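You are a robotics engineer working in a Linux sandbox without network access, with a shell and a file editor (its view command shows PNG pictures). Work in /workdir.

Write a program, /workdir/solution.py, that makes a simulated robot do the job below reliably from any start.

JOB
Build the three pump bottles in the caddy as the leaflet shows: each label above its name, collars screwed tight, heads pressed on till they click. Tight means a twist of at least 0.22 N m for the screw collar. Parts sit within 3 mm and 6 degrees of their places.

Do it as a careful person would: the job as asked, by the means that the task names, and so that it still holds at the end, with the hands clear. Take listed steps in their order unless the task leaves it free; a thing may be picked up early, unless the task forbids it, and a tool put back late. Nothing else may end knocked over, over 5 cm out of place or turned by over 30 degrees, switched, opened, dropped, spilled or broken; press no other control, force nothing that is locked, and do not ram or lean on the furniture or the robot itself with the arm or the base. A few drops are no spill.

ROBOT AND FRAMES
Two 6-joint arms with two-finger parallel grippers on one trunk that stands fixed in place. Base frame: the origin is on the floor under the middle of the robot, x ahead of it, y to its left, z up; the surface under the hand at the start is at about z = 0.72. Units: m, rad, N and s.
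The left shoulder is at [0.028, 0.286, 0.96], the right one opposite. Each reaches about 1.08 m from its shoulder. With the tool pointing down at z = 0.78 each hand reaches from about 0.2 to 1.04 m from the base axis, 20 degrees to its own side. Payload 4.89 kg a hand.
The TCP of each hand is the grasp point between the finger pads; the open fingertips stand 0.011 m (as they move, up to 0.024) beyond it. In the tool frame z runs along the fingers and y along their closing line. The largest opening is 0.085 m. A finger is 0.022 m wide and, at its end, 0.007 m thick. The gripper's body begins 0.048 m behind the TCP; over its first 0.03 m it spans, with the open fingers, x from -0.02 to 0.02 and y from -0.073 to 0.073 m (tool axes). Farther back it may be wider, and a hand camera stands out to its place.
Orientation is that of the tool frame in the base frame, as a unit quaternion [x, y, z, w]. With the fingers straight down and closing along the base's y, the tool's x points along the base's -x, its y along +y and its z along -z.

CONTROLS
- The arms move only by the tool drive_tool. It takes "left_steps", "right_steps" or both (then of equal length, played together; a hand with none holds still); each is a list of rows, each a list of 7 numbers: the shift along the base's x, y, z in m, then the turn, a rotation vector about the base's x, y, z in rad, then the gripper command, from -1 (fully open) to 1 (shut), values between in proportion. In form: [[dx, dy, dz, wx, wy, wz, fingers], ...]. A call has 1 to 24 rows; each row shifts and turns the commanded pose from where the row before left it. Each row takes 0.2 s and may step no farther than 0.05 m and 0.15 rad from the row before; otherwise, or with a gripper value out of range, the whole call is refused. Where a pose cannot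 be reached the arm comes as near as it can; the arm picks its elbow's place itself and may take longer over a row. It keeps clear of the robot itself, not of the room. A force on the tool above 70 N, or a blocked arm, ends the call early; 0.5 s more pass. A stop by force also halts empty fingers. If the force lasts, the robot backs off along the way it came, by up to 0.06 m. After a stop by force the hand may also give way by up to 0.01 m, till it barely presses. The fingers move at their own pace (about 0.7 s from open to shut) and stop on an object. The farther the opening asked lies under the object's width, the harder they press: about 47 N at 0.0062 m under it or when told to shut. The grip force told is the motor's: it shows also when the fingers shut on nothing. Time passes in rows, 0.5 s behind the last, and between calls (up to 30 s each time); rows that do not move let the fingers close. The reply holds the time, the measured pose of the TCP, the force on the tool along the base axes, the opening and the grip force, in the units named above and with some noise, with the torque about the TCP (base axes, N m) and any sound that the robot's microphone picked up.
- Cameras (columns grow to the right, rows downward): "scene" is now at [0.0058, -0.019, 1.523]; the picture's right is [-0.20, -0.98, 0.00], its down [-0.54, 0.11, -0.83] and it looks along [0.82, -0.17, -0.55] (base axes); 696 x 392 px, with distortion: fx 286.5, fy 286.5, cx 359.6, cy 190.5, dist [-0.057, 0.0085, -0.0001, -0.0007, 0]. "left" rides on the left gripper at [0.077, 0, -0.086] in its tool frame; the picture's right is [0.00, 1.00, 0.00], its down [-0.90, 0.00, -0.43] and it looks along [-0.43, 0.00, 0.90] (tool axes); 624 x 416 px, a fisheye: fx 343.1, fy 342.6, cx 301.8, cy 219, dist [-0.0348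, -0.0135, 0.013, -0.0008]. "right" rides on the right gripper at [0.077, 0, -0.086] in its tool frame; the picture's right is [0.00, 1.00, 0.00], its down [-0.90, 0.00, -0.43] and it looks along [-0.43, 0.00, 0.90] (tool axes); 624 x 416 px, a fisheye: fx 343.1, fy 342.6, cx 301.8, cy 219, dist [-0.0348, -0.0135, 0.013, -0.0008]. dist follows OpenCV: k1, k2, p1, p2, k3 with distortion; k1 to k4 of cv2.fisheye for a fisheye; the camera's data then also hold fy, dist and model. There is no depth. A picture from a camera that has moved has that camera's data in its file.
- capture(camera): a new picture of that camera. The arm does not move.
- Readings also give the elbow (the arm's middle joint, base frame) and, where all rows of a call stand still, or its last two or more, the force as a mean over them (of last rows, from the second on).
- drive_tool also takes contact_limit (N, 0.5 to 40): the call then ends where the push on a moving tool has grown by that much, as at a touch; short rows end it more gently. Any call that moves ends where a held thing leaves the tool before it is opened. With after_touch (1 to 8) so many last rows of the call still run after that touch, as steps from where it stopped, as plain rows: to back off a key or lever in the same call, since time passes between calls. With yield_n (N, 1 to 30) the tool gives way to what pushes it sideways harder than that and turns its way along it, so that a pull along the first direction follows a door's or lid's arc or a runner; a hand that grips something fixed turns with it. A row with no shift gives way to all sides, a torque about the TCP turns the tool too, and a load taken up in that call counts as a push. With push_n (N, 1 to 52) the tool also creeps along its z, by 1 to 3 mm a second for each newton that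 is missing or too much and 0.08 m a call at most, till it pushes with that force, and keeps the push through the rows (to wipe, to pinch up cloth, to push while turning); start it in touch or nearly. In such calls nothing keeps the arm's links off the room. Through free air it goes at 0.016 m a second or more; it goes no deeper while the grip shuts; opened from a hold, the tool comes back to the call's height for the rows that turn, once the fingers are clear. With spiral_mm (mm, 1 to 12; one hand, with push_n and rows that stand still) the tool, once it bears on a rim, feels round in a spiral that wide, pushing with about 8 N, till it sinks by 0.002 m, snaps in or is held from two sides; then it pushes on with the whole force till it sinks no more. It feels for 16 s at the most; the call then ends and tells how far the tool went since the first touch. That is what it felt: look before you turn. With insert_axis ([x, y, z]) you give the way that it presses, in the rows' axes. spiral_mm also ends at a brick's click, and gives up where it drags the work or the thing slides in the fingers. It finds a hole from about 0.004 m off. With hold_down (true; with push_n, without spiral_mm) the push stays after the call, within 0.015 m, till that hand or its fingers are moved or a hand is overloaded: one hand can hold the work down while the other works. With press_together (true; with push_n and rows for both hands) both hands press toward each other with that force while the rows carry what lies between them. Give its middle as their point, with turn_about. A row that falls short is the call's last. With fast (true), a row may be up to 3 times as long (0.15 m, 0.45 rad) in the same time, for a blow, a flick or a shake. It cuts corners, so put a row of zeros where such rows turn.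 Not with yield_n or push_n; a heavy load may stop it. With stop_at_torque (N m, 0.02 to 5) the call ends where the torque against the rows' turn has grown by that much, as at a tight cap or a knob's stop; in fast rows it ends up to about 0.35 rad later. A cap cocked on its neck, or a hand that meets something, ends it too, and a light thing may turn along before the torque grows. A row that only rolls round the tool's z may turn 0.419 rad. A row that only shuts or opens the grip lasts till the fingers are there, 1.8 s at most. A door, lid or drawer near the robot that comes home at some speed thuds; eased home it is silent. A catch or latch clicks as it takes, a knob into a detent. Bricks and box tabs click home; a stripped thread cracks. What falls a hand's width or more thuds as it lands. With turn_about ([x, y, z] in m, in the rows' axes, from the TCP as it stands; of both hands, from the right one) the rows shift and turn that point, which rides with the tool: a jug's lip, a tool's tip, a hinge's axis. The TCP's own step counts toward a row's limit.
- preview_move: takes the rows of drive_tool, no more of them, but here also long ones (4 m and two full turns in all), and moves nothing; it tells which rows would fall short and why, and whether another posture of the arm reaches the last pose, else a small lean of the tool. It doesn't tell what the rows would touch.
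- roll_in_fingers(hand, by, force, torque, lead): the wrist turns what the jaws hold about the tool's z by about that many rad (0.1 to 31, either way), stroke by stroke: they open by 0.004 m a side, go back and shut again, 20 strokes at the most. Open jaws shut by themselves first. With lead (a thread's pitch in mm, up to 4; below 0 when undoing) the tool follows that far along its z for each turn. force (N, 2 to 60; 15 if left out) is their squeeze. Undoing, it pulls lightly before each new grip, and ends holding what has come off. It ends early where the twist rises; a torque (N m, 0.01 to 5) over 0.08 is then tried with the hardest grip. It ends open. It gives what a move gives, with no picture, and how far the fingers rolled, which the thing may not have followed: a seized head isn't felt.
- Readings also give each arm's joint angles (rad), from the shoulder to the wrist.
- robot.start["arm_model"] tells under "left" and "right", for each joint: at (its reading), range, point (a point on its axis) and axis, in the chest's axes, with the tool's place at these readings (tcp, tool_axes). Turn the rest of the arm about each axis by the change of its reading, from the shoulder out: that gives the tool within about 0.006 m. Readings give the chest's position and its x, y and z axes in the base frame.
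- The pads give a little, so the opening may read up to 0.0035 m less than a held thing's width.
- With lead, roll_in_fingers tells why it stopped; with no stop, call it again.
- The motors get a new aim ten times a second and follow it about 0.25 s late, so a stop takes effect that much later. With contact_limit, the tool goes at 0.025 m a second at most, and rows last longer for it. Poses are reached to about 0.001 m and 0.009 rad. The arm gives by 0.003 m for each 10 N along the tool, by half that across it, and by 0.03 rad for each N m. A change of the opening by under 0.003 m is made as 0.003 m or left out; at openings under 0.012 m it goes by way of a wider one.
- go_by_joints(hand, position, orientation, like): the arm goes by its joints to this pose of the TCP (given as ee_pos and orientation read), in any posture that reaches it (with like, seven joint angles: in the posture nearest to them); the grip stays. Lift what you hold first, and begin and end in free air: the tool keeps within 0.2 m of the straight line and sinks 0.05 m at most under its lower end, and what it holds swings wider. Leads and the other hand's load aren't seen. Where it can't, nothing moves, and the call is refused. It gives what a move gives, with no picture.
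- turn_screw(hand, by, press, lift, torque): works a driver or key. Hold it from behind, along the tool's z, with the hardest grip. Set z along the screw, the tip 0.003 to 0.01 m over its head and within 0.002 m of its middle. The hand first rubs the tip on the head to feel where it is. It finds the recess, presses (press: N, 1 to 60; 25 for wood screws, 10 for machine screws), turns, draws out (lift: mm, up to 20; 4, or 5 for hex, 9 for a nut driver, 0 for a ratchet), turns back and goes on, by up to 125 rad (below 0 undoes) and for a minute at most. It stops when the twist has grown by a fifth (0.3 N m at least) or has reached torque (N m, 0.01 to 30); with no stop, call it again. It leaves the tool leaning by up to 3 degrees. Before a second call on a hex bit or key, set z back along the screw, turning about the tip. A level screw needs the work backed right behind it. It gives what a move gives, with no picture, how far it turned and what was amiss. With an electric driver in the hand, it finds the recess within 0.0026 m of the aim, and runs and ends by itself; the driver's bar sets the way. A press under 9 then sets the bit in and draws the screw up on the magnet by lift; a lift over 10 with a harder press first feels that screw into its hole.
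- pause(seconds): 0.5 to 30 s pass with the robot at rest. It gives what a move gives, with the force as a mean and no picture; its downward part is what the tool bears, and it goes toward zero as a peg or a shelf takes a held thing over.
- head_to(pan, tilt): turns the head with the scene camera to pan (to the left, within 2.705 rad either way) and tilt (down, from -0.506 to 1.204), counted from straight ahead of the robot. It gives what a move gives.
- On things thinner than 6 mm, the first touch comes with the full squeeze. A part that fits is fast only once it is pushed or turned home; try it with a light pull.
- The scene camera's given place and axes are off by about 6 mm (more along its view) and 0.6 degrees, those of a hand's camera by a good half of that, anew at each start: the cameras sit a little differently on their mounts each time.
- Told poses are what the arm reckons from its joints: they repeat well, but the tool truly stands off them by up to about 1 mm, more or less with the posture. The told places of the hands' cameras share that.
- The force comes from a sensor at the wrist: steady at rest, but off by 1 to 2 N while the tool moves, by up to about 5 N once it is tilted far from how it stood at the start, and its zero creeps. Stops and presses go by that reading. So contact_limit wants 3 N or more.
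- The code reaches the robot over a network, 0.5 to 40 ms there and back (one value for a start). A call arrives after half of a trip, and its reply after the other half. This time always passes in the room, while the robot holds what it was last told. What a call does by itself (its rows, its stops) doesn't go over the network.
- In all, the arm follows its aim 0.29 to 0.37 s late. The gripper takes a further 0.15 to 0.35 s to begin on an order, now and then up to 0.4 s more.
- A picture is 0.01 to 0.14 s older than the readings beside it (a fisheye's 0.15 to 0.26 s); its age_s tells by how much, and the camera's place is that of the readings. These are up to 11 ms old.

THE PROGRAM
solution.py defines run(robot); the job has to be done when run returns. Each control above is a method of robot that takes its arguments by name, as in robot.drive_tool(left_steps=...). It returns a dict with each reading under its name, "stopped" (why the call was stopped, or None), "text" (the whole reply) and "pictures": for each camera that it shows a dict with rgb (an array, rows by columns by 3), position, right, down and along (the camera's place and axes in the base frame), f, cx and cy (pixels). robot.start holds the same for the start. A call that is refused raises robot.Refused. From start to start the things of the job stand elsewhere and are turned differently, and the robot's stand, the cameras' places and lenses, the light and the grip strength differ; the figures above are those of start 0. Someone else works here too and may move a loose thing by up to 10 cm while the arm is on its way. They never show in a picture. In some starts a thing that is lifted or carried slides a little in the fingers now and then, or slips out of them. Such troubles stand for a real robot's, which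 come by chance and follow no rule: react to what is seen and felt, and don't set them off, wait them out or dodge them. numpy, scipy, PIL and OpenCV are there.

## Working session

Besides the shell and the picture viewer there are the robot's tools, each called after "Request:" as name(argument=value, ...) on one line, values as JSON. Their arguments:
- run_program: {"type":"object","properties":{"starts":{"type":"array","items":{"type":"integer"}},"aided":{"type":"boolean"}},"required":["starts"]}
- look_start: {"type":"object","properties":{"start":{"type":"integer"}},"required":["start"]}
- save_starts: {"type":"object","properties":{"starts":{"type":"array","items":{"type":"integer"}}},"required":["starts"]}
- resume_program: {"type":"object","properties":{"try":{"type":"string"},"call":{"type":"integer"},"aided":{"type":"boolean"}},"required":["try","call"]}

Start 0 reads:
time: 0.0
left_ee_pos: [0.5347, 0.1682, 1.0547]
left_orientation: [0.0, 1.0, 0.0, 0.0]
left_ft_force: [0.0, 0.0, 0.0]
left_moment: [0.0, 0.0, 0.0]
left_opening: 0.0851
left_gripper_force: 0.0
left_joint angles: [0.236, 0.089, 0.0, 1.703, 1.794, 1.571, 0.236]
left_elbow: [0.095, 0.4039, 1.3828]
right_ee_pos: [0.6834, -0.3798, 1.0746]
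right_orientation: [0.0, 1.0, -0.001, 0.0]
right_ft_force: [0.0, 0.0, 0.0]
right_moment: [0.0, 0.0, 0.0]
right_opening: 0.0851
right_gripper_force: 0.0
right_joint angles: [-0.152, 0.29, 0.0, 1.412, 1.702, 1.573, -0.152]
right_elbow: [0.181, -0.431, 1.3669]
chest position: [0.0001, 0.0001, 0.96]
chest axes: [[1.0, 0.0, 0.0], [0.0, 1.0, 0.0], [0.0, 0.0, 1.0]]
head pan, tilt: [-0.204, 0.585]
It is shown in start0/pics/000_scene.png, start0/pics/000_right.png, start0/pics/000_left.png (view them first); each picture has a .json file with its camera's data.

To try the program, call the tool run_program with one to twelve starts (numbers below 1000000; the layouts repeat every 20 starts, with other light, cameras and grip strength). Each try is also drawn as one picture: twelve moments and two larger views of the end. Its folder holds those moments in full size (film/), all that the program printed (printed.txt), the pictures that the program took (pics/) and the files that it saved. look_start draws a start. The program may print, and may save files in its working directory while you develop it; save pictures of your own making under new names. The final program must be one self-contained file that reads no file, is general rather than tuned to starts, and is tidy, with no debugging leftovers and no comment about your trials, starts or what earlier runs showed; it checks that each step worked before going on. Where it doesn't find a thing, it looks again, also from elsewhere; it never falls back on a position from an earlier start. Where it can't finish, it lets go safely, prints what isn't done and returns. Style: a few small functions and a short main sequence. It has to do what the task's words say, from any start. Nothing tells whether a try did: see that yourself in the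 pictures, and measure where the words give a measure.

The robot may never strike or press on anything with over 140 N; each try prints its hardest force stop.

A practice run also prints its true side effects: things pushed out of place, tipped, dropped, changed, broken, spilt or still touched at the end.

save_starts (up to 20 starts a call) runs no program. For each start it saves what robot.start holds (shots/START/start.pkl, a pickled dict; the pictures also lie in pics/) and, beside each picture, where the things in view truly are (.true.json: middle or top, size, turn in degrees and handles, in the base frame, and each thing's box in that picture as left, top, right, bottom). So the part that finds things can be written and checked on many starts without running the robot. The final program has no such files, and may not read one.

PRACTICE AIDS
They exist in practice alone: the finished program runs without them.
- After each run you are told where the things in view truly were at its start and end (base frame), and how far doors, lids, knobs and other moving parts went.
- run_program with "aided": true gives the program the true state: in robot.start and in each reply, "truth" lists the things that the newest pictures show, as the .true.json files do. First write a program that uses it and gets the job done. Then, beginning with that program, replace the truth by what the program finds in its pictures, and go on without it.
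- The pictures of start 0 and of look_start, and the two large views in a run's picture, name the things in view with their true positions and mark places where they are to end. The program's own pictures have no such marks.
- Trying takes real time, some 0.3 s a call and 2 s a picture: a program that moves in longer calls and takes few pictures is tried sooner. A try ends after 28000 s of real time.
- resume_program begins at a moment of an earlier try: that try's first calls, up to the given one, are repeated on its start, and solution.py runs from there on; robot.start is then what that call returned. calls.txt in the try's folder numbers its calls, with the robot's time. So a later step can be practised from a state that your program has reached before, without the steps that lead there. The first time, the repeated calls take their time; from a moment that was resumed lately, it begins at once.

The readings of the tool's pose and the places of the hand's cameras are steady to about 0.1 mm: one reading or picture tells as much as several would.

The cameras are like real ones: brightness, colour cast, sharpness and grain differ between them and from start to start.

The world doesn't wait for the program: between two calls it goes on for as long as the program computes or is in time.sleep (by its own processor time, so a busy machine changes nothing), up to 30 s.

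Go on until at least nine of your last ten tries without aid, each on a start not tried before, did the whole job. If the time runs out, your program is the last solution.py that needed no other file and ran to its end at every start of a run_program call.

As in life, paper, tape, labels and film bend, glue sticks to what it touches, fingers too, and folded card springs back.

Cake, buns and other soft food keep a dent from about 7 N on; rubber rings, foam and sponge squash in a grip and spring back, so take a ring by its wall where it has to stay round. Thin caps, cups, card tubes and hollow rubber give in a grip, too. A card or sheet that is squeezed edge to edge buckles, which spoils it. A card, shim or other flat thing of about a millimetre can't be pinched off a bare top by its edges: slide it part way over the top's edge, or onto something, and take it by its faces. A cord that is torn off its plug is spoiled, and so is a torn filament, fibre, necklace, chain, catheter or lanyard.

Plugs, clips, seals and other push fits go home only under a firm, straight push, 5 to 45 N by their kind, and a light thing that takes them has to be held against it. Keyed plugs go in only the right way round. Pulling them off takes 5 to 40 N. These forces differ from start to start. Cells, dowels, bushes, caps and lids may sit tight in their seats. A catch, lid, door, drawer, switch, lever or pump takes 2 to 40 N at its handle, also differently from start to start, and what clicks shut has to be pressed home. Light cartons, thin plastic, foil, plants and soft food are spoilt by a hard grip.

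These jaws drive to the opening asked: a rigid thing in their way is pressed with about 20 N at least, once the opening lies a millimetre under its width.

```bash
cd /workdir; ls -laR . | head -50; cat start0/pics/*.json; nproc; python3 -c "import cv2, scipy, numpy, sys; print(cv2.__version__, scipy.__version__, numpy.__version__, sys.version)"
```

```text
.:
total 16
drwxr-xr-x  4 agent agent 4096 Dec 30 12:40 .
drwxr-xr-x 22 root  root  4096 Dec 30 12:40 ..
drwxr-xr-x  2 agent agent 4096 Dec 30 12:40 pics
drwxr-xr-x  3 agent agent 4096 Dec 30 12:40 start0

./pics:
total 8
drwxr-xr-x 2 agent agent 4096 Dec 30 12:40 .
drwxr-xr-x 4 agent agent 4096 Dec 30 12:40 ..

./start0:
total 12
drwxr-xr-x 3 agent agent 4096 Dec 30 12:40 .
drwxr-xr-x 4 agent agent 4096 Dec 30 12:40 ..
drwxr-xr-x 2 agent agent 4096 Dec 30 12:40 pics

./start0/pics:
total 1136
drwxr-xr-x 2 agent agent   4096 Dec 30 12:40 .
drwxr-xr-x 3 agent agent   4096 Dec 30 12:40 ..
-rw-r--r-- 1 agent agent    272 Jan  1  1970 000_left.json
-rw-r--r-- 1 agent agent 400986 Jan  1  1970 000_left.png
-rw-r--r-- 1 agent agent    269 Jan  1  1970 000_right.json
-rw-r--r-- 1 agent agent 304615 Jan  1  1970 000_right.png
-rw-r--r-- 1 agent agent    275 Jan  1  1970 000_scene.json
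-rw-r--r-- 1 agent agent 432584 Jan  1  1970 000_scene.png
{"position": [0.4585, 0.1681, 1.141], "right": [0.0006, 1.0, -0.0009], "down": [0.9029, -0.0001, 0.4298], "along": [0.4298, -0.001, -0.9029], "f": 343.1, "cx": 301.8, "cy": 219.0, "fy": 342.6, "dist": [-0.0348, -0.0135, 0.013, -0.0008], "model": "fisheye", "age_s": 0.196}{"position": [0.6063, -0.3797, 1.161], "right": [0.0004, 1.0, -0.0028], "down": [0.9028, 0.0007, 0.43], "along": [0.43, -0.0027, -0.9028], "f": 343.1, "cx": 301.8, "cy": 219.0, "fy": 342.6, "dist": [-0.0348, -0.0135, 0.013, -0.0008], "model": "fisheye", "age_s": 0.191}{"position": [0.0058, -0.019, 1.523], "right": [-0.203, -0.9792, 0.0], "down": [-0.5399, 0.112, -0.8343], "along": [0.8169, -0.1694, -0.5514], "f": 286.5, "cx": 359.6, "cy": 190.5, "fy": 286.5, "dist": [-0.057, 0.0085, -0.0001, -0.0007, 0], "model": "radial", "age_s": 0.083}2
4.12.0 1.16.1 2.3.5 3.13.15 (main, Aug  5 2026, 12:25:43) [GCC 15.3.0]
```

View /workdir/start0/pics/000_scene.png

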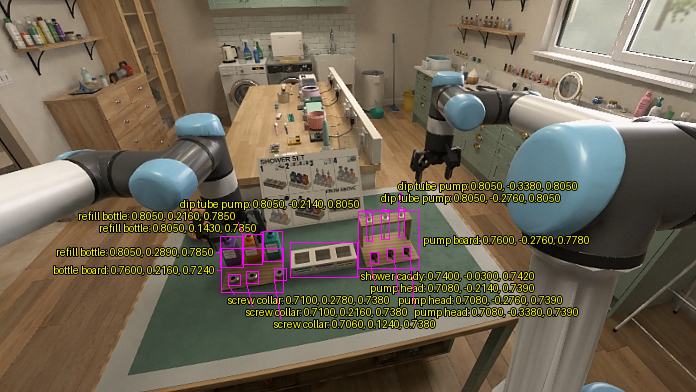

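View /workdir/start0/pics/000_right.png

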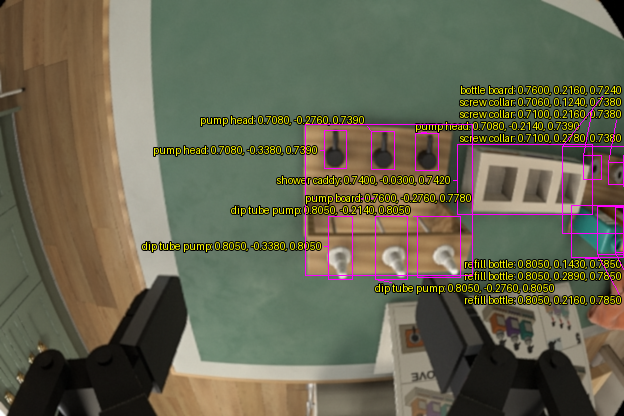

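View /workdir/start0/pics/000_left.png

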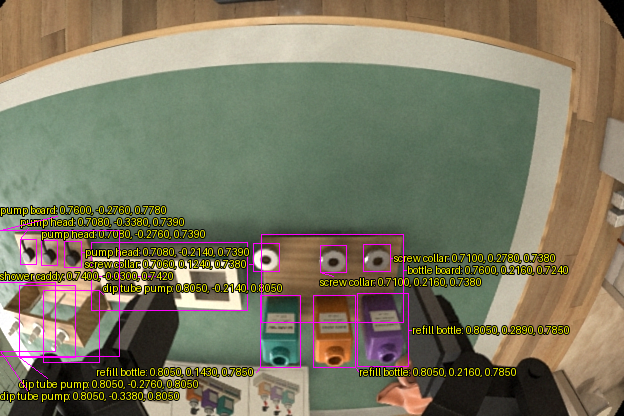

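Request:
save_starts(starts=[0,1,2,3,4,5,6,7,8,9,10,11,12,13,14,15,16,17,18,19])

```text
shots/0: start.pkl, pics/000_scene.true.json, pics/000_right.true.json, pics/000_left.true.json
shots/1: start.pkl, pics/000_scene.true.json, pics/000_right.true.json, pics/000_left.true.json
shots/2: start.pkl, pics/000_scene.true.json, pics/000_right.true.json, pics/000_left.true.json
shots/3: start.pkl, pics/000_scene.true.json, pics/000_right.true.json, pics/000_left.true.json
shots/4: start.pkl, pics/000_scene.true.json, pics/000_right.true.json, pics/000_left.true.json
shots/5: start.pkl, pics/000_scene.true.json, pics/000_right.true.json, pics/000_left.true.json
shots/6: start.pkl, pics/000_scene.true.json, pics/000_right.true.json, pics/000_left.true.json
shots/7: start.pkl, pics/000_scene.true.json, pics/000_right.true.json, pics/000_left.true.json
shots/8: start.pkl, pics/000_scene.true.json, pics/000_right.true.json, pics/000_left.true.json
shots/9: start.pkl, pics/000_scene.true.json, pics/000_right.true.json, pics/000_left.true.json
shots/10: start.pkl, pics/000_scene.true.json, pics/000_right.true.json, pics/000_left.true.json
shots/11: start.pkl, pics/000_scene.true.json, pics/000_right.true.json, pics/000_left.true.json
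shots/12: start.pkl, pics/000_scene.true.json, pics/000_right.true.json, pics/000_left.true.json
shots/13: start.pkl, pics/000_scene.true.json, pics/000_right.true.json, pics/000_left.true.json
shots/14: start.pkl, pics/000_scene.true.json, pics/000_right.true.json, pics/000_left.true.json
shots/15: start.pkl, pics/000_scene.true.json, pics/000_right.true.json, pics/000_left.true.json
shots/16: start.pkl, pics/000_scene.true.json, pics/000_right.true.json, pics/000_left.true.json
shots/17: start.pkl, pics/000_scene.true.json, pics/000_right.true.json, pics/000_left.true.json
shots/18: start.pkl, pics/000_scene.true.json, pics/000_right.true.json, pics/000_left.true.json
shots/19: start.pkl, pics/000_scene.true.json, pics/000_right.true.json, pics/000_left.true.json
```

```bash
cd /workdir; ls -R shots/0; cat shots/0/pics/000_scene.true.json; python3 -c "
import pickle
s=pickle.load(open('shots/0/start.pkl','rb'))
for k,v in s.items():
    if k=='pictures':
        for c,p in v.items(): print(c,{a:(b if a!='rgb' else b.shape) for a,b in p.items()})
    else: print(k,':',v)
"
```

```text
shots/0:
pics
start.pkl

shots/0/pics:
000_left.json
000_left.png
000_left.true.json
000_right.json
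000_right.png
000_right.true.json
000_scene.json
000_scene.png
000_scene.true.json
{"time_s": 0.0, "things": [{"name": "shower caddy", "centre": [0.74, -0.03, 0.742], "size": [0.232, 0.084, 0.045], "yaw": -90.0, "tilt": 0, "foot_top_z": [0.72, 0.765], "box": [290, 242, 357, 277]}, {"name": "refill bottle", "centre": [0.805, 0.143, 0.785], "size": [0.05, 0.05, 0.113], "yaw": -90.0, "tilt": 0, "foot_top_z": [0.729, 0.842], "box": [263, 231, 282, 261]}, {"name": "dip tube pump", "centre": [0.805, -0.214, 0.805], "size": [0.026, 0.026, 0.14], "yaw": -90.0, "tilt": 0, "foot_top_z": [0.735, 0.875], "box": [366, 212, 372, 241]}, {"name": "refill bottle", "centre": [0.805, 0.289, 0.785], "size": [0.05, 0.05, 0.113], "yaw": -90.0, "tilt": 0, "foot_top_z": [0.729, 0.842], "box": [220, 236, 243, 267]}, {"name": "dip tube pump", "centre": [0.805, -0.276, 0.805], "size": [0.026, 0.026, 0.14], "yaw": -90.0, "tilt": 0, "foot_top_z": [0.735, 0.875], "box": [381, 210, 389, 239]}, {"name": "refill bottle", "centre": [0.805, 0.216, 0.785], "size": [0.05, 0.05, 0.113], "yaw": -90.0, "tilt": 0, "foot_top_z": [0.729, 0.842], "box": [242, 234, 262, 264]}, {"name": "dip tube pump", "centre": [0.805, -0.338, 0.805], "size": [0.026, 0.026, 0.14], "yaw": -90.0, "tilt": 0, "foot_top_z": [0.735, 0.875], "box": [398, 208, 404, 237]}, {"name": "screw collar", "centre": [0.71, 0.278, 0.738], "size": [0.035, 0.035, 0.018], "yaw": -90.0, "tilt": 0, "foot_top_z": [0.729, 0.747], "box": [228, 274, 240, 285]}, {"name": "pump head", "centre": [0.708, -0.214, 0.739], "size": [0.024, 0.048, 0.019], "yaw": -90.0, "tilt": 0, "foot_top_z": [0.729, 0.748], "box": [370, 252, 378, 263]}, {"name": "screw collar", "centre": [0.71, 0.216, 0.738], "size": [0.035, 0.035, 0.018], "yaw": -90.0, "tilt": 0, "foot_top_z": [0.729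, 0.747], "box": [246, 271, 258, 283]}, {"name": "pump head", "centre": [0.708, -0.276, 0.739], "size": [0.024, 0.048, 0.019], "yaw": -90.0, "tilt": 0, "foot_top_z": [0.729, 0.748], "box": [387, 249, 394, 260]}, {"name": "screw collar", "centre": [0.706, 0.124, 0.738], "size": [0.035, 0.035, 0.018], "yaw": -14.0, "tilt": 0, "foot_top_z": [0.729, 0.747], "box": [274, 268, 286, 280]}, {"name": "pump head", "centre": [0.708, -0.338, 0.739], "size": [0.024, 0.048, 0.019], "yaw": -90.0, "tilt": 0, "foot_top_z": [0.729, 0.748], "box": [403, 247, 410, 258]}, {"name": "pump board", "centre": [0.76, -0.276, 0.778], "size": [0.2, 0.16, 0.117], "yaw": -90.0, "tilt": 0, "foot_top_z": [0.72, 0.837], "box": [358, 211, 419, 268]}, {"name": "bottle board", "centre": [0.76, 0.216, 0.724], "size": [0.2, 0.16, 0.009], "yaw": -90.0, "tilt": 0, "foot_top_z": [0.72, 0.729], "box": [221, 248, 283, 292]}]}stopped : None
text : time: 0.0
left_ee_pos: [0.5347, 0.1682, 1.0547]
left_orientation: [0.0, 1.0, 0.0, 0.0]
left_ft_force: [0.0, 0.0, 0.0]
left_moment: [0.0, 0.0, 0.0]
left_opening: 0.0851
left_gripper_force: 0.0
left_joint angles: [0.236, 0.089, 0.0, 1.703, 1.794, 1.571, 0.236]
left_elbow: [0.095, 0.4039, 1.3828]
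right_ee_pos: [0.6834, -0.3798, 1.0746]
right_orientation: [0.0, 1.0, -0.001, 0.0]
right_ft_force: [0.0, 0.0, 0.0]
right_moment: [0.0, 0.0, 0.0]
right_opening: 0.0851
right_gripper_force: 0.0
right_joint angles: [-0.152, 0.29, 0.0, 1.412, 1.702, 1.573, -0.152]
right_elbow: [0.181, -0.431, 1.3669]
chest position: [0.0001, 0.0001, 0.96]
chest axes: [[1.0, 0.0, 0.0], [0.0, 1.0, 0.0], [0.0, 0.0, 1.0]]
head pan, tilt: [-0.204, 0.585]
time : 0.0
left_ee_pos : [0.5347, 0.1682, 1.0547]
left_orientation : [0.0, 1.0, 0.0, 0.0]
left_ft_force : [0.0, 0.0, 0.0]
left_moment : [0.0, 0.0, 0.0]
left_opening : 0.0851
left_gripper_force : 0.0
left_joint angles : [0.236, 0.089, 0.0, 1.703, 1.794, 1.571, 0.236]
left_elbow : [0.095, 0.4039, 1.3828]
right_ee_pos : [0.6834, -0.3798, 1.0746]
right_orientation : [0.0, 1.0, -0.001, 0.0]
right_ft_force : [0.0, 0.0, 0.0]
right_moment : [0.0, 0.0, 0.0]
right_opening : 0.0851
right_gripper_force : 0.0
right_joint angles : [-0.152, 0.29, 0.0, 1.412, 1.702, 1.573, -0.152]
right_elbow : [0.181, -0.431, 1.3669]
chest position : [0.0001, 0.0001, 0.96]
chest axes : [[1.0, 0.0, 0.0], [0.0, 1.0, 0.0], [0.0, 0.0, 1.0]]
head pan, tilt : [-0.204, 0.585]
scene {'position': array([ 0.0058, -0.019 ,  1.523 ]), 'right': array([-0.203 , -0.9792,  0.    ]), 'down': array([-0.5399,  0.112 , -0.8343]), 'along': array([ 0.8169, -0.1694, -0.5514]), 'f': 286.5, 'cx': 359.6, 'cy': 190.5, 'fy': 286.5, 'dist': array([-0.057 ,  0.0085, -0.0001, -0.0007,  0.    ]), 'model': 'radial', 'age_s': 0.083, 'rgb': (392, 696, 3)}
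right {'position': array([ 0.6063, -0.3797,  1.161 ]), 'right': array([ 4.0e-04,  1.0e+00, -2.8e-03]), 'down': array([9.028e-01, 7.000e-04, 4.300e-01]), 'along': array([ 0.43  , -0.0027, -0.9028]), 'f': 343.1, 'cx': 301.8, 'cy': 219.0, 'fy': 342.6, 'dist': array([-0.0348, -0.0135,  0.013 , -0.0008]), 'model': 'fisheye', 'age_s': 0.191, 'rgb': (416, 624, 3)}
left {'position': array([0.4585, 0.1681, 1.141 ]), 'right': array([ 6.e-04,  1.e+00, -9.e-04]), 'down': array([ 9.029e-01, -1.000e-04,  4.298e-01]), 'along': array([ 0.4298, -0.001 , -0.9029]), 'f': 343.1, 'cx': 301.8, 'cy': 219.0, 'fy': 342.6, 'dist': array([-0.0348, -0.0135,  0.013 , -0.0008]), 'model': 'fisheye', 'age_s': 0.196, 'rgb': (416, 624, 3)}
arm_model : {'left': {'at': [0.23562, 0.08954, 0.0, 1.70396, 1.79437, 1.57045, 0.23562], 'range': [[-2.96706, 2.96706], [-1.65806, 1.95477], [0.0, 0.0], [0.03491, 2.86234], [-1.15192, 4.76475], [-2.96706, 2.96706], [-3.05433, 3.05433]], 'point': [[0.06, 0.42, 0.0], [0.0278, 0.2858, 0.0], [0.0278, 0.2858, 0.0], [0.0954, 0.4043, 0.4233], [0.4671, 0.3151, 0.3367], [0.4375, 0.1916, 0.3367], [0.5348, 0.1682, 0.2368]], 'axis': [[0.0, 0.0, -1.0], [0.2334, 0.9724, 0.0], [0.0, 0.0, 0.0], [0.2334, 0.9724, 0.0], [-0.2334, -0.9724, 0.0], [0.9724, -0.2334, 0.0007], [-0.0007, 0.0005, 1.0]], 'slides': [False, False, False, False, False, False, False], 'tcp': [0.5349, 0.1681, 0.0947], 'tool_axes': [[-1.0, -0.0001, -0.0007], [-0.0001, 1.0, -0.0005], [0.0007, -0.0005, -1.0]]}, 'right': {'at': [-0.15097, 0.2892, 0.0, 1.4118, 1.70205, 1.57272, -0.15115], 'range': [[-2.96706, 2.96706], [-1.65806, 1.95477], [0.0, 0.0], [0.03491, 2.86234], [-1.15192, 4.76475], [-2.96706, 2.96706], [-3.05433, 3.05433]], 'point': [[0.06, -0.42, 0.0], [0.0808, -0.2836, 0.0], [0.0808, -0.2836, 0.0], [0.1809, -0.4313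, 0.4073], [0.5652, -0.4898, 0.3564], [0.5843, -0.3642, 0.3564], [0.6832, -0.3795, 0.2565]], 'axis': [[0.0, 0.0, 1.0], [0.1504, 0.9886, 0.0], [0.0, 0.0, 0.0], [0.1504, 0.9886, 0.0], [-0.1504, -0.9886, 0.0], [-0.9886, 0.1504, -0.0009], [0.0006, -0.0021, -1.0]], 'slides': [False, False, False, False, False, False, False], 'tcp': [0.6833, -0.3798, 0.1145], 'tool_axes': [[-1.0, -0.0002, -0.0006], [-0.0002, 1.0, -0.0021], [0.0006, -0.0021, -1.0]]}}
```

Request:
look_start(start=1)

```text
time: 0.0
left_ee_pos: [0.5931, 0.2802, 1.0015]
left_orientation: [-0.001, 1.0, 0.0, -0.001]
left_ft_force: [0.0, 0.0, 0.0]
left_moment: [0.0, 0.0, 0.0]
left_opening: 0.0851
left_gripper_force: 0.1
left_joint angles: [0.01, 0.159, 0.0, 1.766, 1.923, 1.571, 0.012]
left_elbow: [0.1269, 0.4121, 1.38]
right_ee_pos: [0.5748, -0.2906, 1.0166]
right_orientation: [0.0, 1.0, 0.0, 0.0]
right_ft_force: [0.0, 0.0, 0.0]
right_moment: [0.0, 0.0, 0.0]
right_opening: 0.0851
right_gripper_force: 0.1
right_joint angles: [-0.009, 0.099, 0.0, 1.794, 1.894, 1.571, -0.009]
right_elbow: [0.1018, -0.413, 1.383]
chest position: [0.0, 0.0001, 0.9601]
chest axes: [[1.0, 0.0, 0.0], [0.0, 1.0, 0.0], [0.0, 0.0, 1.0]]
head pan, tilt: [0.059, 0.756]
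pictures: runs/002_start1/pics/000_scene.png, runs/002_start1/pics/000_right.png, runs/002_start1/pics/000_left.png
```

```bash
cd /workdir; python3 -c "
import json
for s in range(20):
    t=json.load(open(f'shots/{s}/pics/000_scene.true.json'))['things']
    print('start',s)
    for x in sorted(t,key=lambda x:(x['name'],x['centre'][1])): print('   ',x['name'],x['centre'],x['size'],x['yaw'],x['tilt'],x['foot_top_z'])
" | head -120
python3 -c "
from PIL import Image
ims=[Image.open(f'shots/{s}/pics/000_scene.png') for s in range(20)]
for k in range(3):
    W=Image.new('RGB',(696*2,392*4))
    for i,im in enumerate(ims[k*8:k*8+8]): W.paste(im,((i%2)*696,(i//2)*392))
    W.save(f'/tmp/m{k}.png')
"
```

```text
start 0
    bottle board [0.76, 0.216, 0.724] [0.2, 0.16, 0.009] -90.0 0 [0.72, 0.729]
    dip tube pump [0.805, -0.338, 0.805] [0.026, 0.026, 0.14] -90.0 0 [0.735, 0.875]
    dip tube pump [0.805, -0.276, 0.805] [0.026, 0.026, 0.14] -90.0 0 [0.735, 0.875]
    dip tube pump [0.805, -0.214, 0.805] [0.026, 0.026, 0.14] -90.0 0 [0.735, 0.875]
    pump board [0.76, -0.276, 0.778] [0.2, 0.16, 0.117] -90.0 0 [0.72, 0.837]
    pump head [0.708, -0.338, 0.739] [0.024, 0.048, 0.019] -90.0 0 [0.729, 0.748]
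    pump head [0.708, -0.276, 0.739] [0.024, 0.048, 0.019] -90.0 0 [0.729, 0.748]
    pump head [0.708, -0.214, 0.739] [0.024, 0.048, 0.019] -90.0 0 [0.729, 0.748]
    refill bottle [0.805, 0.143, 0.785] [0.05, 0.05, 0.113] -90.0 0 [0.729, 0.842]
    refill bottle [0.805, 0.216, 0.785] [0.05, 0.05, 0.113] -90.0 0 [0.729, 0.842]
    refill bottle [0.805, 0.289, 0.785] [0.05, 0.05, 0.113] -90.0 0 [0.729, 0.842]
    screw collar [0.706, 0.124, 0.738] [0.035, 0.035, 0.018] -14.0 0 [0.729, 0.747]
    screw collar [0.71, 0.216, 0.738] [0.035, 0.035, 0.018] -90.0 0 [0.729, 0.747]
    screw collar [0.71, 0.278, 0.738] [0.035, 0.035, 0.018] -90.0 0 [0.729, 0.747]
    shower caddy [0.74, -0.03, 0.742] [0.232, 0.084, 0.045] -90.0 0 [0.72, 0.765]
start 1
    bottle board [0.756, 0.259, 0.724] [0.2, 0.16, 0.009] -93.0 0 [0.72, 0.729]
    dip tube pump [0.805, -0.288, 0.805] [0.026, 0.026, 0.14] -90.0 0 [0.735, 0.875]
    dip tube pump [0.805, -0.226, 0.805] [0.026, 0.026, 0.14] -90.0 0 [0.735, 0.875]
    dip tube pump [0.805, -0.164, 0.805] [0.026, 0.026, 0.14] -90.0 0 [0.735, 0.875]
    pump board [0.76, -0.226, 0.778] [0.2, 0.16, 0.117] -90.0 0 [0.72, 0.837]
    pump head [0.708, -0.288, 0.739] [0.024, 0.048, 0.019] -90.0 0 [0.729, 0.748]
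    pump head [0.708, -0.226, 0.739] [0.024, 0.048, 0.019] -90.0 0 [0.729, 0.748]
    pump head [0.708, -0.164, 0.739] [0.024, 0.048, 0.019] -90.0 0 [0.729, 0.748]
    refill bottle [0.797, 0.184, 0.785] [0.05, 0.05, 0.113] -93.0 0 [0.729, 0.842]
    refill bottle [0.801, 0.257, 0.785] [0.05, 0.05, 0.113] -93.0 0 [0.729, 0.842]
    refill bottle [0.805, 0.329, 0.785] [0.05, 0.05, 0.113] -93.0 0 [0.729, 0.842]
    screw collar [0.703, 0.2, 0.738] [0.035, 0.035, 0.018] -93.0 0 [0.729, 0.747]
    screw collar [0.706, 0.262, 0.738] [0.035, 0.035, 0.018] -93.0 0 [0.729, 0.747]
    screw collar [0.71, 0.324, 0.738] [0.035, 0.035, 0.018] -93.0 0 [0.729, 0.747]
    shower caddy [0.74, 0.02, 0.742] [0.232, 0.084, 0.045] -90.0 0 [0.72, 0.765]
start 2
    bottle board [0.7, 0.118, 0.724] [0.2, 0.16, 0.009] -93.0 0 [0.72, 0.729]
    dip tube pump [0.755, -0.438, 0.805] [0.026, 0.026, 0.14] -90.0 0 [0.735, 0.875]
    dip tube pump [0.755, -0.376, 0.805] [0.026, 0.026, 0.14] -90.0 0 [0.735, 0.875]
    dip tube pump [0.755, -0.314, 0.805] [0.026, 0.026, 0.14] -90.0 0 [0.735, 0.875]
    pump board [0.71, -0.376, 0.778] [0.2, 0.16, 0.117] -90.0 0 [0.72, 0.837]
    pump head [0.658, -0.438, 0.739] [0.024, 0.048, 0.019] -90.0 0 [0.729, 0.748]
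    pump head [0.658, -0.376, 0.739] [0.024, 0.048, 0.019] -90.0 0 [0.729, 0.748]
    pump head [0.658, -0.314, 0.739] [0.024, 0.048, 0.019] -90.0 0 [0.729, 0.748]
    refill bottle [0.741, 0.043, 0.785] [0.05, 0.05, 0.113] -93.0 0 [0.729, 0.842]
    refill bottle [0.745, 0.115, 0.785] [0.05, 0.05, 0.113] -93.0 0 [0.729, 0.842]
    refill bottle [0.749, 0.187, 0.785] [0.05, 0.05, 0.113] -93.0 0 [0.729, 0.842]
    screw collar [0.646, 0.059, 0.738] [0.035, 0.035, 0.018] -93.0 0 [0.729, 0.747]
    screw collar [0.65, 0.121, 0.738] [0.035, 0.035, 0.018] -93.0 0 [0.729, 0.747]
    screw collar [0.654, 0.182, 0.738] [0.035, 0.035, 0.018] -93.0 0 [0.729, 0.747]
    shower caddy [0.689, -0.129, 0.742] [0.232, 0.084, 0.045] -89.0 0 [0.72, 0.765]
start 3
    bottle board [0.719, 0.129, 0.724] [0.2, 0.16, 0.009] -101.0 0 [0.72, 0.729]
    dip tube pump [0.755, -0.438, 0.805] [0.026, 0.026, 0.14] -90.0 0 [0.735, 0.875]
    dip tube pump [0.755, -0.376, 0.805] [0.026, 0.026, 0.14] -90.0 0 [0.735, 0.875]
    dip tube pump [0.755, -0.314, 0.805] [0.026, 0.026, 0.14] -90.0 0 [0.735, 0.875]
    pump board [0.71, -0.376, 0.778] [0.2, 0.16, 0.117] -90.0 0 [0.72, 0.837]
    pump head [0.658, -0.438, 0.739] [0.024, 0.048, 0.019] -90.0 0 [0.729, 0.748]
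    pump head [0.658, -0.376, 0.739] [0.024, 0.048, 0.019] -90.0 0 [0.729, 0.748]
    pump head [0.658, -0.314, 0.739] [0.024, 0.048, 0.019] -90.0 0 [0.729, 0.748]
    refill bottle [0.749, 0.049, 0.785] [0.05, 0.05, 0.113] -101.0 0 [0.729, 0.842]
    refill bottle [0.763, 0.12, 0.785] [0.05, 0.05, 0.113] -101.0 0 [0.729, 0.842]
    refill bottle [0.777, 0.191, 0.785] [0.05, 0.05, 0.113] -101.0 0 [0.729, 0.842]
    screw collar [0.658, 0.078, 0.738] [0.035, 0.035, 0.018] -101.0 0 [0.729, 0.747]
    screw collar [0.67, 0.138, 0.738] [0.035, 0.035, 0.018] -101.0 0 [0.729, 0.747]
    screw collar [0.682, 0.199, 0.738] [0.035, 0.035, 0.018] -101.0 0 [0.729, 0.747]
    shower caddy [0.69, -0.13, 0.742] [0.232, 0.084, 0.045] -90.0 0 [0.72, 0.765]
start 4
    bottle board [0.76, 0.116, 0.724] [0.2, 0.16, 0.009] -90.0 0 [0.72, 0.729]
    dip tube pump [0.805, -0.438, 0.805] [0.026, 0.026, 0.14] -90.0 0 [0.735, 0.875]
    dip tube pump [0.805, -0.376, 0.805] [0.026, 0.026, 0.14] -90.0 0 [0.735, 0.875]
    dip tube pump [0.805, -0.314, 0.805] [0.026, 0.026, 0.14] -90.0 0 [0.735, 0.875]
    pump board [0.76, -0.376, 0.778] [0.2, 0.16, 0.117] -90.0 0 [0.72, 0.837]
    pump head [0.708, -0.438, 0.739] [0.024, 0.048, 0.019] -90.0 0 [0.729, 0.748]
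    pump head [0.708, -0.376, 0.739] [0.024, 0.048, 0.019] -90.0 0 [0.729, 0.748]
    pump head [0.708, -0.314, 0.739] [0.024, 0.048, 0.019] -90.0 0 [0.729, 0.748]
    refill bottle [0.805, 0.043, 0.785] [0.05, 0.05, 0.113] -90.0 0 [0.729, 0.842]
    refill bottle [0.805, 0.116, 0.785] [0.05, 0.05, 0.113] -90.0 0 [0.729, 0.842]
    refill bottle [0.805, 0.189, 0.785] [0.05, 0.05, 0.113] -90.0 0 [0.729, 0.842]
    screw collar [0.71, 0.054, 0.738] [0.035, 0.035, 0.018] -90.0 0 [0.729, 0.747]
    screw collar [0.71, 0.116, 0.738] [0.035, 0.035, 0.018] -90.0 0 [0.729, 0.747]
    screw collar [0.71, 0.178, 0.738] [0.035, 0.035, 0.018] -90.0 0 [0.729, 0.747]
    shower caddy [0.738, -0.132, 0.742] [0.232, 0.084, 0.045] -93.0 0 [0.72, 0.765]
start 5
    bottle board [0.667, 0.17, 0.724] [0.2, 0.16, 0.009] -96.0 0 [0.72, 0.729]
    dip tube pump [0.705, -0.388, 0.805] [0.026, 0.026, 0.14] -90.0 0 [0.735, 0.875]
    dip tube pump [0.705, -0.326, 0.805] [0.026, 0.026, 0.14] -90.0 0 [0.735, 0.875]
    dip tube pump [0.705, -0.264, 0.805] [0.026, 0.026, 0.14] -90.0 0 [0.735, 0.875]
    pump board [0.66, -0.326, 0.778] [0.2, 0.16, 0.117] -90.0 0 [0.72, 0.837]
    pump head [0.608, -0.388, 0.739] [0.024, 0.048, 0.019] -90.0 0 [0.729, 0.748]
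    pump head [0.608, -0.326, 0.739] [0.024, 0.048, 0.019] -90.0 0 [0.729, 0.748]
    pump head [0.608, -0.264, 0.739] [0.024, 0.048, 0.019] -90.0 0 [0.729, 0.748]
    refill bottle [0.704, 0.094, 0.785] [0.05, 0.05, 0.113] -96.0 0 [0.729, 0.842]
    refill bottle [0.712, 0.166, 0.785] [0.05, 0.05, 0.113] -96.0 0 [0.729, 0.842]
    refill bottle [0.72, 0.238, 0.785] [0.05, 0.05, 0.113] -96.0 0 [0.729, 0.842]
    screw collar [0.611, 0.114, 0.738] [0.035, 0.035, 0.018] -96.0 0 [0.729, 0.747]
    screw collar [0.618, 0.176, 0.738] [0.035, 0.035, 0.018] -96.0 0 [0.729, 0.747]
    screw collar [0.624, 0.237, 0.738] [0.035, 0.035, 0.018] -96.0 0 [0.729, 0.747]
    shower caddy [0.641, -0.072, 0.742] [0.232, 0.084, 0.045] -89.0 0 [0.72, 0.765]
start 6
    bottle board [0.66, 0.266, 0.724] [0.2, 0.16, 0.009] -90.0 0 [0.72, 0.729]
    dip tube pump [0.705, -0.288, 0.805] [0.026, 0.026, 0.14] -90.0 0 [0.735, 0.875]
    dip tube pump [0.705, -0.226, 0.805] [0.026, 0.026, 0.14] -90.0 0 [0.735, 0.875]
    dip tube pump [0.705, -0.164, 0.805] [0.026, 0.026, 0.14] -90.0 0 [0.735, 0.875]
    pump board [0.66, -0.226, 0.778] [0.2, 0.16, 0.117] -90.0 0 [0.72, 0.837]
    pump head [0.608, -0.288, 0.739] [0.024, 0.048, 0.019] -90.0 0 [0.729, 0.748]
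    pump head [0.608, -0.226, 0.739] [0.024, 0.048, 0.019] -90.0 0 [0.729, 0.748]
    pump head [0.608, -0.164, 0.739] [0.024, 0.048, 0.019] -90.0 0 [0.729, 0.748]
    refill bottle [0.705, 0.193, 0.785] [0.05, 0.05, 0.113] -90.0 0 [0.729, 0.842]
    refill bottle [0.705, 0.266, 0.785] [0.05, 0.05, 0.113] -90.0 0 [0.729, 0.842]
    refill bottle [0.705, 0.339, 0.785] [0.05, 0.05, 0.113] -90.0 0 [0.729, 0.842]
    screw collar [0.61, 0.204, 0.738] [0.035, 0.035, 0.018] -90.0 0 [0.729, 0.747]
    screw collar [0.61, 0.266, 0.738] [0.035, 0.035, 0.018] -90.0 0 [0.729, 0.747]
    screw collar [0.61, 0.328, 0.738] [0.035, 0.035, 0.018] -90.0 0 [0.729, 0.747]
    shower caddy [0.64, 0.02, 0.742] [0.232, 0.084, 0.045] -90.0 0 [0.72, 0.765]
start 7
    bottle board [0.712, 0.273, 0.724] [0.2, 0.16, 0.009] -99.0 0 [0.72, 0.729]
    dip tube pump [0.755, -0.288, 0.805] [0.026, 0.026, 0.14] -90.0 0 [0.735, 0.875]
    dip tube pump [0.755, -0.226, 0.805] [0.026, 0.026, 0.14] -90.0 0 [0.735, 0.875]
    dip tube pump [0.755, -0.164, 0.805] [0.026, 0.026, 0.14] -90.0 0 [0.735, 0.875]
    pump board [0.71, -0.226, 0.778] [0.2, 0.16, 0.117] -90.0 0 [0.72, 0.837]
    pump head [0.658, -0.288, 0.739] [0.024, 0.048, 0.019] -90.0 0 [0.729, 0.748]
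    pump head [0.658, -0.226, 0.739] [0.024, 0.048, 0.019] -90.0 0 [0.729, 0.748]Traceback (most recent call last):
  File "<string>", line 6, in <module>
    for x in sorted(t,key=lambda x:(x['name'],x['centre'][1])): print('   ',x['name'],x['centre'],x['size'],x['yaw'],x['tilt'],x['foot_top_z'])
                                                                                                  ~^^^^^^^^
KeyError: 'size'
```

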